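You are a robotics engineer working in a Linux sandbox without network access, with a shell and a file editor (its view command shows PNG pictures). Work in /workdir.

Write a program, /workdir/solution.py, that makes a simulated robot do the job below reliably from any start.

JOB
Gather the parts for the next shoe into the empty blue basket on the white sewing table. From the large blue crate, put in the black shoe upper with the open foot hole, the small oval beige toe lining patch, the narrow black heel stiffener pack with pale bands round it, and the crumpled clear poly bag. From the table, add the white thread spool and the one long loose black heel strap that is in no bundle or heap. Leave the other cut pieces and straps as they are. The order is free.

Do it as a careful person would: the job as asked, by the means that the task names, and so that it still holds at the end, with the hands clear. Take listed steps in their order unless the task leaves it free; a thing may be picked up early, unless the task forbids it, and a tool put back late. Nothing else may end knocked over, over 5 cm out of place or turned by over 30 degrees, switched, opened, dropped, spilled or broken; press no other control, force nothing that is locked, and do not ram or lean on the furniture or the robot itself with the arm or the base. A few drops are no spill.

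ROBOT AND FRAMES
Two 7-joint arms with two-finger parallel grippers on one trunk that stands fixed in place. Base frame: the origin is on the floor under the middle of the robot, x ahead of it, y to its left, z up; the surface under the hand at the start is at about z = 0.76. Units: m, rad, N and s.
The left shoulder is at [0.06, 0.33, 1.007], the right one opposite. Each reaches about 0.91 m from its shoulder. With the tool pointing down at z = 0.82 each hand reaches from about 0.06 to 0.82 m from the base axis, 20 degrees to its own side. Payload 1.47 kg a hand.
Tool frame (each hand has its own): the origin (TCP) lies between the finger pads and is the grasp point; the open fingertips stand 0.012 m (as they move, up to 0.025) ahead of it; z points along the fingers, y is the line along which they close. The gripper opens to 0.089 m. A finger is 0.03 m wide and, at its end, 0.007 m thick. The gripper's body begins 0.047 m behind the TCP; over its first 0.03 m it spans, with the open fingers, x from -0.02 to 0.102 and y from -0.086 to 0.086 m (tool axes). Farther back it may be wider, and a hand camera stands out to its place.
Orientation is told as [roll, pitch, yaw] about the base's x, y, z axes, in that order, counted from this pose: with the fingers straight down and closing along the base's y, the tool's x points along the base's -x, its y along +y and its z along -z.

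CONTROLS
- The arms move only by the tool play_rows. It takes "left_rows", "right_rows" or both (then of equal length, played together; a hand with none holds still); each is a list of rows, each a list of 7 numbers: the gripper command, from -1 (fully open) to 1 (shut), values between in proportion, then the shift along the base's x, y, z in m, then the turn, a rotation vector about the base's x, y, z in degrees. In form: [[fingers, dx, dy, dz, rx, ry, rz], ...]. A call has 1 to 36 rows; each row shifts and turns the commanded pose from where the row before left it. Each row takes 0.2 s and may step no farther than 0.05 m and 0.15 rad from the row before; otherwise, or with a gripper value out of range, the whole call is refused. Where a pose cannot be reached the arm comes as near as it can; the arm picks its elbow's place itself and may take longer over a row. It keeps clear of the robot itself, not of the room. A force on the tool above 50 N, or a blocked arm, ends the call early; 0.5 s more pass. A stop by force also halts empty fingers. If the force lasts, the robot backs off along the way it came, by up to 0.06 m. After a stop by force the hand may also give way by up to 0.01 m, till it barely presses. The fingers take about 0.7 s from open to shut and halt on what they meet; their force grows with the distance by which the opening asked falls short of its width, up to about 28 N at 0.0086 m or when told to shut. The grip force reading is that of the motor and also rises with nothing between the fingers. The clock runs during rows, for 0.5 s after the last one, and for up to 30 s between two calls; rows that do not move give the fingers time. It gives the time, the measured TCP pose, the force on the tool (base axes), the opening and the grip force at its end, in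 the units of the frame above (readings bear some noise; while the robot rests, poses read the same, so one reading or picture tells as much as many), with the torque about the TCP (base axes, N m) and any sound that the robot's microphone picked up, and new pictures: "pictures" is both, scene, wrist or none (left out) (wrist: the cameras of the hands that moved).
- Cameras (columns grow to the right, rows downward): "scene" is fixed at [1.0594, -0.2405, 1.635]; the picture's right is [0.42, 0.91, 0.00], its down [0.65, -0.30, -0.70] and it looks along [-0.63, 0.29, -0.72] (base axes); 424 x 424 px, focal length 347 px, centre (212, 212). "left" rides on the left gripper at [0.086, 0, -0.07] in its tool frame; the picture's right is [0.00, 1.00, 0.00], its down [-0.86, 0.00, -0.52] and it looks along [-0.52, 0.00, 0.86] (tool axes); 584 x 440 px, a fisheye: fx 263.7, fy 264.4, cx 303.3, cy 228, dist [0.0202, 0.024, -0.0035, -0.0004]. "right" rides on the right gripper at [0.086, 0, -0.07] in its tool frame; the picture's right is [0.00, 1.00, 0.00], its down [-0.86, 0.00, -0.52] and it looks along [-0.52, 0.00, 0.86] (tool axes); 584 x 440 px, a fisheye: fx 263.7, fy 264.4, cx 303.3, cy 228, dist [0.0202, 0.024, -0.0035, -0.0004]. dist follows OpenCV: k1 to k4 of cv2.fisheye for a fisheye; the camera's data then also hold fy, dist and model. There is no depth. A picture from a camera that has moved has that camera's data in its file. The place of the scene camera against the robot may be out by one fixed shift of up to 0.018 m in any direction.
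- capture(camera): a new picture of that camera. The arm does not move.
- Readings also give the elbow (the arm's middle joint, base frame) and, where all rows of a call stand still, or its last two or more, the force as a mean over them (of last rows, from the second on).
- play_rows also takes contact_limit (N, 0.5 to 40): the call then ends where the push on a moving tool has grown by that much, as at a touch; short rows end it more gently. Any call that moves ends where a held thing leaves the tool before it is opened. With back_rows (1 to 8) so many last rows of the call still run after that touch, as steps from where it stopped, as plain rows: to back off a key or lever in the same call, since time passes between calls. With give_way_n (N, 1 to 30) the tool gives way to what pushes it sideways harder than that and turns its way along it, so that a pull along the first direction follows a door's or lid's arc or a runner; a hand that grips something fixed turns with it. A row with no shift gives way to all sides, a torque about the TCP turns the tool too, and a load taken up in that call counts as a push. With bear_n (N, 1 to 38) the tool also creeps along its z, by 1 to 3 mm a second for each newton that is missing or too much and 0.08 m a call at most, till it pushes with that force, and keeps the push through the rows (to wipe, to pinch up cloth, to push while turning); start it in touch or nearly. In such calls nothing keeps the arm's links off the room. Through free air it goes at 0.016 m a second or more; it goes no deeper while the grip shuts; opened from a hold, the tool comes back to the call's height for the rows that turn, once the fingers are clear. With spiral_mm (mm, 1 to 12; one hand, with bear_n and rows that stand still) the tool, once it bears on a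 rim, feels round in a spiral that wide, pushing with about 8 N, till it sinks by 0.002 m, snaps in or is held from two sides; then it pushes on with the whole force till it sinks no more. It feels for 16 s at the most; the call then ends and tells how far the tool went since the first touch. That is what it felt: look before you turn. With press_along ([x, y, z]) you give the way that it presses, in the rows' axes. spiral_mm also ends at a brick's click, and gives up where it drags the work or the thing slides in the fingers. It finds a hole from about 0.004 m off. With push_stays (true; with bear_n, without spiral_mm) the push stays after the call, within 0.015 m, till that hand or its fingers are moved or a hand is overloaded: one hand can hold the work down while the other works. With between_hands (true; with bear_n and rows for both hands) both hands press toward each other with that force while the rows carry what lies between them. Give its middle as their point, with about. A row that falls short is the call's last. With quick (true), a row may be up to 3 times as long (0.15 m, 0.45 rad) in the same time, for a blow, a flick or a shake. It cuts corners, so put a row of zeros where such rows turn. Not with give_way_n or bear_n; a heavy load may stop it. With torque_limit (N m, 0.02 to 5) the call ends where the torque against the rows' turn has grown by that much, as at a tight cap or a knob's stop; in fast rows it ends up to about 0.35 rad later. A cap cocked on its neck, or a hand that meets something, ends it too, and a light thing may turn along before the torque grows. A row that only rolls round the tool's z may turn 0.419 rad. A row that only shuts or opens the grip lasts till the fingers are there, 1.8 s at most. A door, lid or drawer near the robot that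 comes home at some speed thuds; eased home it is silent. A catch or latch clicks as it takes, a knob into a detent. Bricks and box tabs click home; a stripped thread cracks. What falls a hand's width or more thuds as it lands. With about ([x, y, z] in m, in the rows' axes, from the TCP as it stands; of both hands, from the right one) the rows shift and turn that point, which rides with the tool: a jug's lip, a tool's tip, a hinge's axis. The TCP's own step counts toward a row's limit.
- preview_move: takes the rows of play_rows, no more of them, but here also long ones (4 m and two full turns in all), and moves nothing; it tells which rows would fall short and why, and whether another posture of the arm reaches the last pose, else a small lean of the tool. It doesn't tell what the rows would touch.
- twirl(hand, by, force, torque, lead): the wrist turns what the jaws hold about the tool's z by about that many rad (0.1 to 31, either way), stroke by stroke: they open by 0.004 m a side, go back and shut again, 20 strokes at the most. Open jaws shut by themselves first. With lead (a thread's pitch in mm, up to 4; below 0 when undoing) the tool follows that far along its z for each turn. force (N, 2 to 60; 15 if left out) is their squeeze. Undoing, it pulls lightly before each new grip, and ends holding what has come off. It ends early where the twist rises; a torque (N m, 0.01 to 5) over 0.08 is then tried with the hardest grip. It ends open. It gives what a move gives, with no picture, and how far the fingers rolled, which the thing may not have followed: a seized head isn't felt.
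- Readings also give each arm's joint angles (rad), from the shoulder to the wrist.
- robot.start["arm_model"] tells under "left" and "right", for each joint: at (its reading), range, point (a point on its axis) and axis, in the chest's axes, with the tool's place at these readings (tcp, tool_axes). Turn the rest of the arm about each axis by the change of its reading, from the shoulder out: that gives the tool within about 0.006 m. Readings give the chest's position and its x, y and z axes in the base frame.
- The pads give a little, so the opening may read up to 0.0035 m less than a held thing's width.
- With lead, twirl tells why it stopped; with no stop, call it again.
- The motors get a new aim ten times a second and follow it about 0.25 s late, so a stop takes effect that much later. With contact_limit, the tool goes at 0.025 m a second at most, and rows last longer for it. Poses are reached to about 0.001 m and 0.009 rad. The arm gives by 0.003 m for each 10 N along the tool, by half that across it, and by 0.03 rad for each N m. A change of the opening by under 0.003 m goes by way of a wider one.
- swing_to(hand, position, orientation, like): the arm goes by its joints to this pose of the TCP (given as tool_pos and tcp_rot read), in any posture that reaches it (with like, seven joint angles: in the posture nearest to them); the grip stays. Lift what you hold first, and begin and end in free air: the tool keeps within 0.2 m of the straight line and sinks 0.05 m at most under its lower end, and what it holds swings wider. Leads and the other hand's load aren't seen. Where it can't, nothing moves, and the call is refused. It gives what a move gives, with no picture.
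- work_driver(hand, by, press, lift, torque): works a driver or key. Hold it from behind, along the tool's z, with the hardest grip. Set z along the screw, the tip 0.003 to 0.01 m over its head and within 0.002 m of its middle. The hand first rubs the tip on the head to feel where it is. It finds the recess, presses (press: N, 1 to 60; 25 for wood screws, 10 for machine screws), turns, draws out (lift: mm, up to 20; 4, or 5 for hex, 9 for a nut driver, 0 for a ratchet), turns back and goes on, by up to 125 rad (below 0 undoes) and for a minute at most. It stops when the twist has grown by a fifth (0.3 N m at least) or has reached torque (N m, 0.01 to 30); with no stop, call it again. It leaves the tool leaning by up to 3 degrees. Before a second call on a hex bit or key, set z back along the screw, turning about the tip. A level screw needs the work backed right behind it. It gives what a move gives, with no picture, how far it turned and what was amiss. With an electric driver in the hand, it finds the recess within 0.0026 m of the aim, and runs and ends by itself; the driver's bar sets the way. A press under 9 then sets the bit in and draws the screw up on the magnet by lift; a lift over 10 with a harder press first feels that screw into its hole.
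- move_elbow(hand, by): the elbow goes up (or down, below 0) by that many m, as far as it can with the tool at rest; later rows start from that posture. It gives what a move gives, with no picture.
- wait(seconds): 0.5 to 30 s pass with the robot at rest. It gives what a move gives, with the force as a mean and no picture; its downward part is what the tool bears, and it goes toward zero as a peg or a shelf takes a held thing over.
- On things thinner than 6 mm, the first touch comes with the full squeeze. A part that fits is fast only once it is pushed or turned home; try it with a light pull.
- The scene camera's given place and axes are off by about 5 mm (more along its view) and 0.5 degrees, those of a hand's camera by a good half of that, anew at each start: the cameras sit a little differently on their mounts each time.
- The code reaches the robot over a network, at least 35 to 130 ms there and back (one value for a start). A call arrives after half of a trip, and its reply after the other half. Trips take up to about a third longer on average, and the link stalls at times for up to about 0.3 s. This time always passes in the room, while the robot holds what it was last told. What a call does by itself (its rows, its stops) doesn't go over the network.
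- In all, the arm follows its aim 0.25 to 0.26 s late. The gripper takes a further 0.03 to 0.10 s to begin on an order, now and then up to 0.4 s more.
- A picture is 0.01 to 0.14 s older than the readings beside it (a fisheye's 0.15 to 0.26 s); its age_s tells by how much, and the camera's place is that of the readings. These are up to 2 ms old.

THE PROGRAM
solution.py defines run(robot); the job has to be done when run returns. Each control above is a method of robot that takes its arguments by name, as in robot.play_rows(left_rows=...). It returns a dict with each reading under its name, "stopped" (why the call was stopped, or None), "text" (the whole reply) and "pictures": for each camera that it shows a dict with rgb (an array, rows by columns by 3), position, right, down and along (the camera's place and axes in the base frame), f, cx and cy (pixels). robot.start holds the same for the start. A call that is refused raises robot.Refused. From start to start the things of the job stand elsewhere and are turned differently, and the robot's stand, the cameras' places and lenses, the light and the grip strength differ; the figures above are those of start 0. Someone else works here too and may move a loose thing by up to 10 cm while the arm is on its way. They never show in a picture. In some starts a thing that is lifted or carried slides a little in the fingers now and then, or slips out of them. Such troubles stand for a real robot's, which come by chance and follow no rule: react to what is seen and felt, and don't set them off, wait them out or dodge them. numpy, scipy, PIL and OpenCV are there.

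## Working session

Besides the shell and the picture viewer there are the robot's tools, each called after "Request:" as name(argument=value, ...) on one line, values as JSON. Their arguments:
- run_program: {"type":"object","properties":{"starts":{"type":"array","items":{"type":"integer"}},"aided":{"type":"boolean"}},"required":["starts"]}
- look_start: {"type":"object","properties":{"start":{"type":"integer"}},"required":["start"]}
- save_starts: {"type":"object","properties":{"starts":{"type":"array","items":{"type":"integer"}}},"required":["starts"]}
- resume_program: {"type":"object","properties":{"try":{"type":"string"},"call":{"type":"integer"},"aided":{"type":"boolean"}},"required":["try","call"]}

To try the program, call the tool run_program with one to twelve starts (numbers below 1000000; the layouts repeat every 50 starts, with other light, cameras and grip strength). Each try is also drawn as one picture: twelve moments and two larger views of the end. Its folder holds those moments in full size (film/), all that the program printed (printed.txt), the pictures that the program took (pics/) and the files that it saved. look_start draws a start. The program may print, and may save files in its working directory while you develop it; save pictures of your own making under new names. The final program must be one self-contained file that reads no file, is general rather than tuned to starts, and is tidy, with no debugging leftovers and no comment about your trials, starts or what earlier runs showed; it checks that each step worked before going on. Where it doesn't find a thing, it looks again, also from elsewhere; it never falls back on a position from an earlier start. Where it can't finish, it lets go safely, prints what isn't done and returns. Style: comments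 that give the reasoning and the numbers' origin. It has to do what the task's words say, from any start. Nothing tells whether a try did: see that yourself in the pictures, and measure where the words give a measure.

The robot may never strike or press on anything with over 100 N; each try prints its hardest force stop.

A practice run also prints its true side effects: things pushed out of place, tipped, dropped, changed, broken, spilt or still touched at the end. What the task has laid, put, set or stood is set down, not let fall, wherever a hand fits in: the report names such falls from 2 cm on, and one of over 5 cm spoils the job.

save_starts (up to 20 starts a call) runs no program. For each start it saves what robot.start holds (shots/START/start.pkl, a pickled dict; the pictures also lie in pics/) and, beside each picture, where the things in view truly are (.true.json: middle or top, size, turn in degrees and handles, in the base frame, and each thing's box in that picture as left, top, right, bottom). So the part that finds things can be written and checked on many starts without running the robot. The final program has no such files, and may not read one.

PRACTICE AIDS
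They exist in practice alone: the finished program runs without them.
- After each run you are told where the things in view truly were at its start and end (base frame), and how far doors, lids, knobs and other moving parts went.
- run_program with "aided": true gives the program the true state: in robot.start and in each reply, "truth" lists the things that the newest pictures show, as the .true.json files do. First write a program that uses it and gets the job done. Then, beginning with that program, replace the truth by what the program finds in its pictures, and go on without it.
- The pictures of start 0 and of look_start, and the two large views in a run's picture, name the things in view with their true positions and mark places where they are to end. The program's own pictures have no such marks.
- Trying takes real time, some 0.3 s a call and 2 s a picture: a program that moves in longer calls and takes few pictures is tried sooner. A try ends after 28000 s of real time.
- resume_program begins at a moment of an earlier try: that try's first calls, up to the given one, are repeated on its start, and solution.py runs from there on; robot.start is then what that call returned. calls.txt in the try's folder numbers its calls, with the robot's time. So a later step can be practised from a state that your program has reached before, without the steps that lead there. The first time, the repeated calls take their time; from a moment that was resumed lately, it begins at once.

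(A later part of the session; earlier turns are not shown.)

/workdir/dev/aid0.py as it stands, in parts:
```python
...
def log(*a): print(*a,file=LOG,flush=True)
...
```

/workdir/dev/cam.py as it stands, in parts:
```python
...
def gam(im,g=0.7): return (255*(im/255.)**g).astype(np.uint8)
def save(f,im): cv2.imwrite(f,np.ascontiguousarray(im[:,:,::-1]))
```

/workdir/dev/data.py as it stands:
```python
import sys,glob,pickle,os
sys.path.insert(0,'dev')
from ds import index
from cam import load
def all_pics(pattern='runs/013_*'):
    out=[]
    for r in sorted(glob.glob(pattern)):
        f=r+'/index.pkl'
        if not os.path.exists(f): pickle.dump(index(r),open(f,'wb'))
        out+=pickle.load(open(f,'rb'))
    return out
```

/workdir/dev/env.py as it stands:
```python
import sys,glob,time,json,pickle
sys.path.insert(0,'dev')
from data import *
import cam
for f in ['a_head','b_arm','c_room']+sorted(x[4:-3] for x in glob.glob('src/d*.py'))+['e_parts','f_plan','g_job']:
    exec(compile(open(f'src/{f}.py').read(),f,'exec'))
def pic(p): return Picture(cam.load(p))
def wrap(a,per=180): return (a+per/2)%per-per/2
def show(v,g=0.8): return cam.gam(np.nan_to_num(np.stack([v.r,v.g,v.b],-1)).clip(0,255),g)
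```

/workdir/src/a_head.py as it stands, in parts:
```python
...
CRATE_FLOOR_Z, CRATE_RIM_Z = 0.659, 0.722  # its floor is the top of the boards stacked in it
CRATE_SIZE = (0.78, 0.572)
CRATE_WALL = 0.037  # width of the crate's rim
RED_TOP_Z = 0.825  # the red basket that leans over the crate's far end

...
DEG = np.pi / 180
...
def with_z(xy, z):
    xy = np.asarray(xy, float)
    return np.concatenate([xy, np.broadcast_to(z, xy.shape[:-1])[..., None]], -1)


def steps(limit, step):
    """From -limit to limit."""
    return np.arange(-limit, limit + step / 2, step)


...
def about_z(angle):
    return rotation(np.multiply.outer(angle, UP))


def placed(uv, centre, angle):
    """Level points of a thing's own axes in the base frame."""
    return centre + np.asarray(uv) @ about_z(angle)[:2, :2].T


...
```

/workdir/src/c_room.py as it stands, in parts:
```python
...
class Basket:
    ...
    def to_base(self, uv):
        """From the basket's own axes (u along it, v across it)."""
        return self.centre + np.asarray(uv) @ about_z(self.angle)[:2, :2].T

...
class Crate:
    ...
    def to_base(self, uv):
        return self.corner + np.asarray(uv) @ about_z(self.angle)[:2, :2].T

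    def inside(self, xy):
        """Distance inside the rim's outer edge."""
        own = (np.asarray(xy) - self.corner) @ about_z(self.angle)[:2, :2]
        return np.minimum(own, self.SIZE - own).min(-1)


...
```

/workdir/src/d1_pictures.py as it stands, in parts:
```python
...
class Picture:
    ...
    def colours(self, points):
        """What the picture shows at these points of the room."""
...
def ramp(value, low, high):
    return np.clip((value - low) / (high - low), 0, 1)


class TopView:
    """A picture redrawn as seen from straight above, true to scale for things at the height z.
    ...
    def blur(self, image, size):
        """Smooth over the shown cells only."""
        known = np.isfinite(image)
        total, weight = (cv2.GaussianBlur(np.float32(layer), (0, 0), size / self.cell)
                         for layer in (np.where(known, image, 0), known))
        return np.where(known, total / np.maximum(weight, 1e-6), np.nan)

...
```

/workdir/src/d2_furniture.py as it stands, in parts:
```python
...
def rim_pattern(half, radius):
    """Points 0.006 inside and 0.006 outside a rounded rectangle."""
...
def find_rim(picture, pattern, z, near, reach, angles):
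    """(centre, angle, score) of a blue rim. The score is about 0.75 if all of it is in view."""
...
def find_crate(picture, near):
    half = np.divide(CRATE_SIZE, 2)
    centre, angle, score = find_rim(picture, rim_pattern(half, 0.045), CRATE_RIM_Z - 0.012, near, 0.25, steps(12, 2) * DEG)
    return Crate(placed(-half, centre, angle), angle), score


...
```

View /workdir/viz/m1.png

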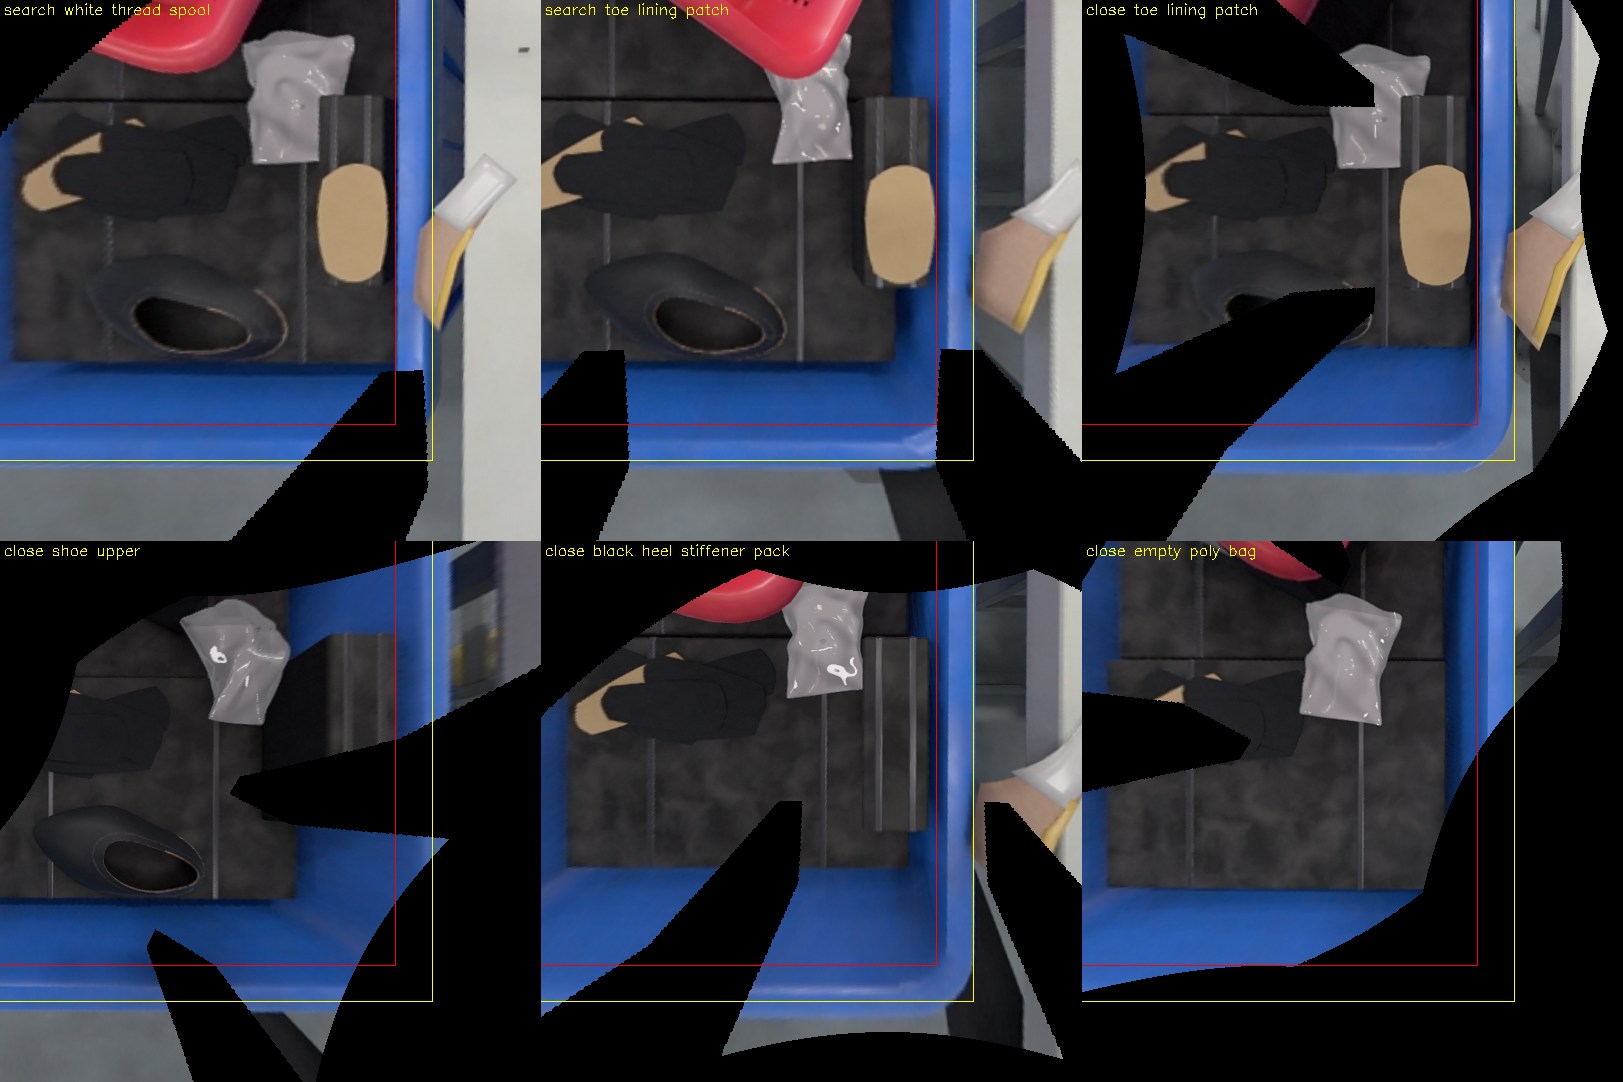

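```bash
cd /workdir; cat > dev/tc.py <<'E'
exec(open('dev/env.py').read())
A=[a for a in all_pics() if a[1].startswith(('search toe',))]
Ps=[(pic(p),np.array(t['black heel stiffener pack']['centre'][:2])-[0.679,0.247]) for p,l,t in A]
for z in (0.72,):
  for W in (0.55,0.556,0.562,0.568,0.574,0.58):
    E=[]
    for P,off in Ps:
        half=np.array([0.39,W/2])
        c,a,s=find_rim(P,rim_pattern(half,0.045),z,np.array([0.8,0.45]),0.25,steps(12,2)*DEG)
        E.append([*(1000*(placed(-half,c,a)-off-(0.41,0.168))),a/DEG,s])
    E=np.array(E);print(z,W,E.mean(0).round(2),E.std(0).round(2))
E
python3 dev/tc.py
```

```text
0.72 0.55 [-1.7  16.98 -0.45  0.28] [3.43 6.5  0.15 0.03]
0.72 0.556 [-2.53 11.53 -0.7   0.31] [3.92 5.65 0.48 0.04]
0.72 0.562 [-1.93  5.91 -0.56  0.33] [6.36 6.46 0.82 0.03]
0.72 0.568 [ 1.02 -0.98  0.01  0.33] [4.43 3.77 0.38 0.02]
0.72 0.574 [-0.6  -4.36 -0.32  0.3 ] [4.52 5.15 0.32 0.04]
0.72 0.58 [-1.000e-02 -1.018e+01 -2.500e-01  2.700e-01] [3.65 6.59 0.25 0.02]
```

```bash
cd /workdir; sed -i 's/^CRATE_SIZE = (0.78, 0.572)/CRATE_SIZE = (0.78, 0.568)/' src/a_head.py
sed -i 's/CRATE_RIM_Z - 0.012, near, 0.25/CRATE_RIM_Z, near, 0.25/' src/d2_furniture.py
python3 - <<'E'
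import re
s=open('/workdir/src/c_room.py').read()
s=s.replace('''    SIZE = (0.78, 0.572)

''','''
''').replace('self.SIZE - own','CRATE_SIZE - own')
s=s.replace('''        return self.centre + np.asarray(uv) @ about_z(self.angle)[:2, :2].T''','''        return placed(uv, self.centre, self.angle)''').replace('''        return self.corner + np.asarray(uv) @ about_z(self.angle)[:2, :2].T''','''        return placed(uv, self.corner, self.angle)''')
open('/workdir/src/c_room.py','w').write(s)
E
cat > dev/ts.py <<'E'
exec(open('dev/env.py').read())
A=all_pics()
ims=[]
for lab in ('search white','close white'):
  row=[];row2=[]
  for p,l,t in [a for a in A if a[1].startswith(lab)]:
    P=pic(p);c=np.array(t['white thread spool']['centre'][:2])
    v=TopView(P,c,0.1,0.79,0.001)
    pink=(v.r+v.b-2*v.g)/(v.r+v.b+2*v.g+30)
    pink=pink-np.nanmedian(pink[v.light>0.6*np.nanpercentile(v.light,80)])
    row.append(show(v,1.0)[::-1,::-1]);row2.append(cv2.applyColorMap(np.uint8(ramp(np.nan_to_num(v.blur(pink,0.002)),-0.02,0.05)*255),cv2.COLORMAP_TURBO)[::-1,::-1,::-1])
  ims+= [np.hstack(row),np.hstack(row2)]
cam.save('viz/m1.png',np.vstack(ims))
E
python3 dev/ts.py
```

```text
(no output)
```

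View /workdir/viz/m1.png

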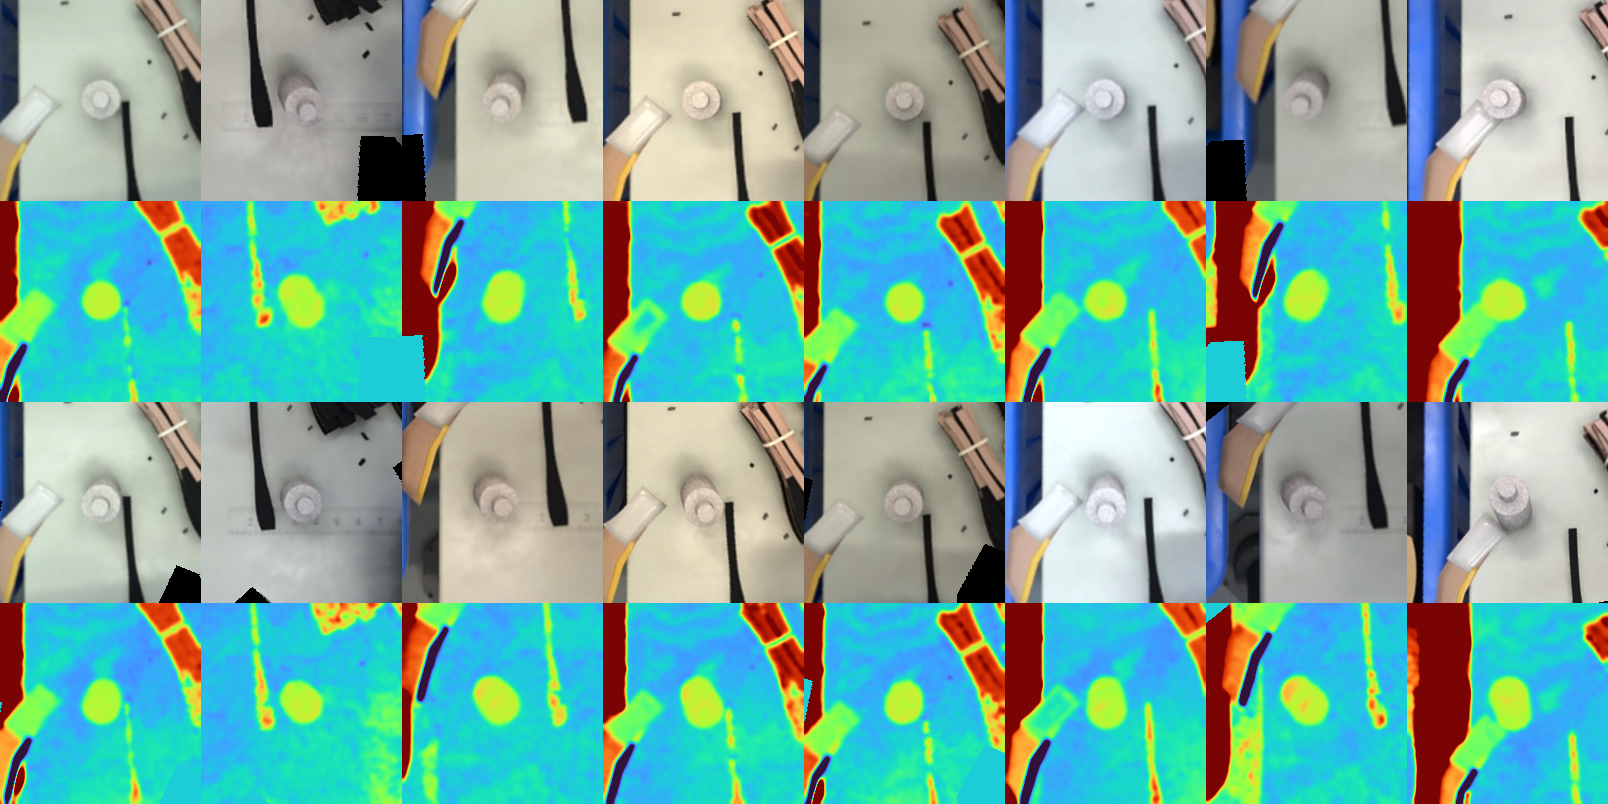

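```bash
cd /workdir; cat > dev/ts.py <<'E'
exec(open('dev/env.py').read())
A=all_pics()
ims=[]
def cm(x,a,b): return cv2.applyColorMap(np.uint8(ramp(np.nan_to_num(x),a,b)*255),cv2.COLORMAP_TURBO)[::-1,::-1,::-1]
for lab in ('search shoe','close shoe'):
  rows=[[],[],[]]
  for p,l,t in [a for a in A if a[1].startswith(lab)][:7]:
    P=pic(p);c=np.array(t['shoe upper']['centre'][:2])
    v=TopView(P,c,0.125,0.686,0.001)
    rows[0].append(show(v,0.55)[::-1,::-1][40:-40])
    w=v.warmth-np.nanmedian(v.warmth);rows[1].append(cm(w,-0.1,0.15)[40:-40])
    rows[2].append(cm(np.log((v.light+8)/(np.nanmedian(v.light)+8)),-1.2,0.8)[40:-40])
  ims+= [np.hstack(r) for r in rows]
cam.save('viz/m1.png',np.vstack(ims))
E
python3 dev/ts.py
```

```text
(no output)
```

View /workdir/viz/m1.png

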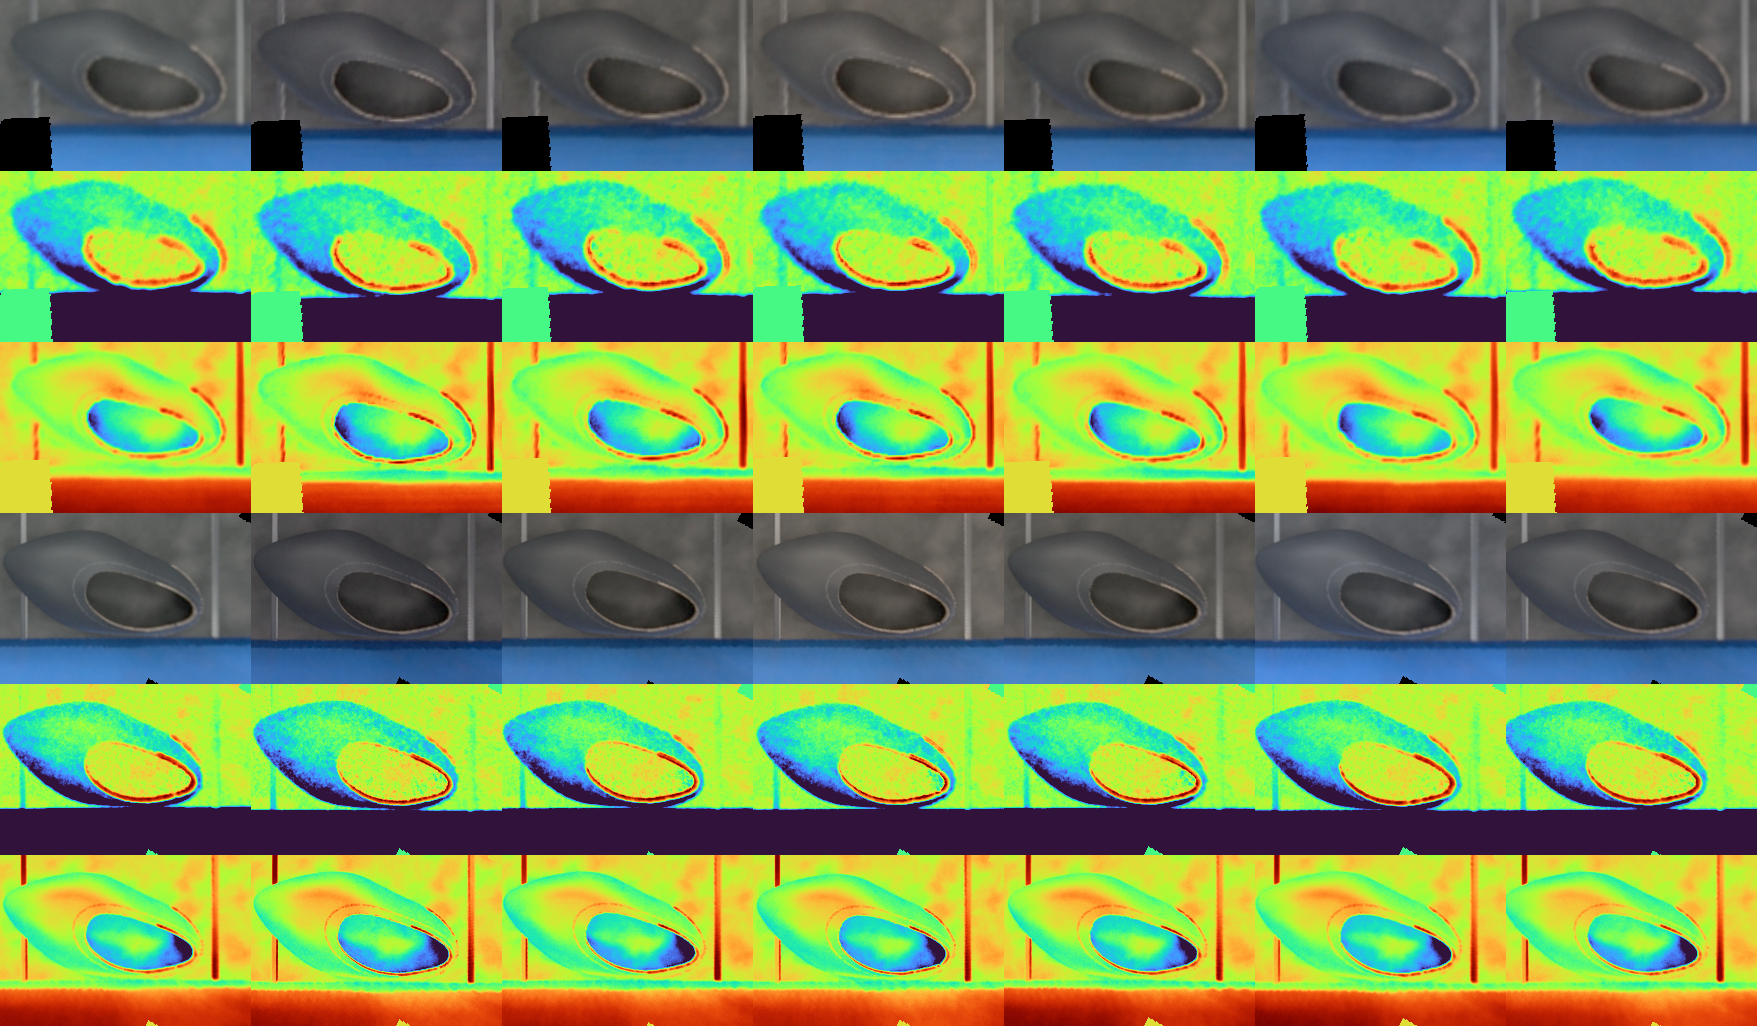

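```bash
cd /workdir; cat > dev/ts.py <<'E'
exec(open('dev/env.py').read())
A=all_pics()
def true_upper(t):
    t=t['shoe upper'];c=np.array(t['centre']);P=np.array(t['corners'])
    m=[(P[0]+P[1])/2,(P[2]+P[3])/2,(P[1]+P[2])/2,(P[0]+P[3])/2]
    d=max((m[0]-m[1],m[2]-m[3]),key=np.linalg.norm)[:2];mid=P.mean(0)[:2]
    if d@(mid-c[:2])<0:d=-d
    return mid,np.arctan2(d[1],d[0])
ims=[]
for z in (0.68,0.686,0.692):
 row=[]
 for lab in ('search toe','close shoe','close black'):
  acc=[]
  for p,l,t in [a for a in A if a[1].startswith(lab)]:
    if lab=='close black' : continue
    P=pic(p);c,a=true_upper(t)
    uv=np.stack(np.meshgrid(steps(0.125,0.0005),steps(0.06,0.0005)),-1)
    rgb=P.colours(with_z(placed(uv,c,a),z));acc.append(rgb/np.nanmedian(rgb)*60)
  if acc:
    im=cam.gam(np.nan_to_num(np.nanmean(acc,0)).clip(0,255),0.6).copy();im[::20,::4]=(0,255,0);im[::4,10::20]=(0,255,0);im[120,::2]=im[::2,250]=(255,0,0);row.append(im)
 ims.append(np.hstack(row))
cam.save('viz/m1.png',np.vstack(ims))
def cm(x,a,b): return cv2.applyColorMap(np.uint8(ramp(np.nan_to_num(x),a,b)*255),cv2.COLORMAP_TURBO)[::-1,::-1,::-1]
ims=[]
for lab in ('search black','close black','close toe'):
  rows=[[]]
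  for p,l,t in [a for a in A if a[1].startswith(lab)][:9]:
    P=pic(p);c=np.array(t['black heel stiffener pack']['centre'][:2])
    v=TopView(P,c,0.125,0.719,0.001)
    rows[0].append(cm(np.log((v.light+8)/(np.nanmedian(v.light)+8)),-0.6,0.8)[:,45:-45])
  ims+= [np.hstack(r+[r[0]*0]*(9-len(r))) for r in rows]
cam.save('viz/m2.png',np.vstack(ims))
E
python3 dev/ts.py 2>&1 | grep -v Warn
```

```text
  im=cam.gam(np.nan_to_num(np.nanmean(acc,0)).clip(0,255),0.6).copy();im[::20,::4]=(0,255,0);im[::4,10::20]=(0,255,0);im[120,::2]=im[::2,250]=(255,0,0);row.append(im)
```

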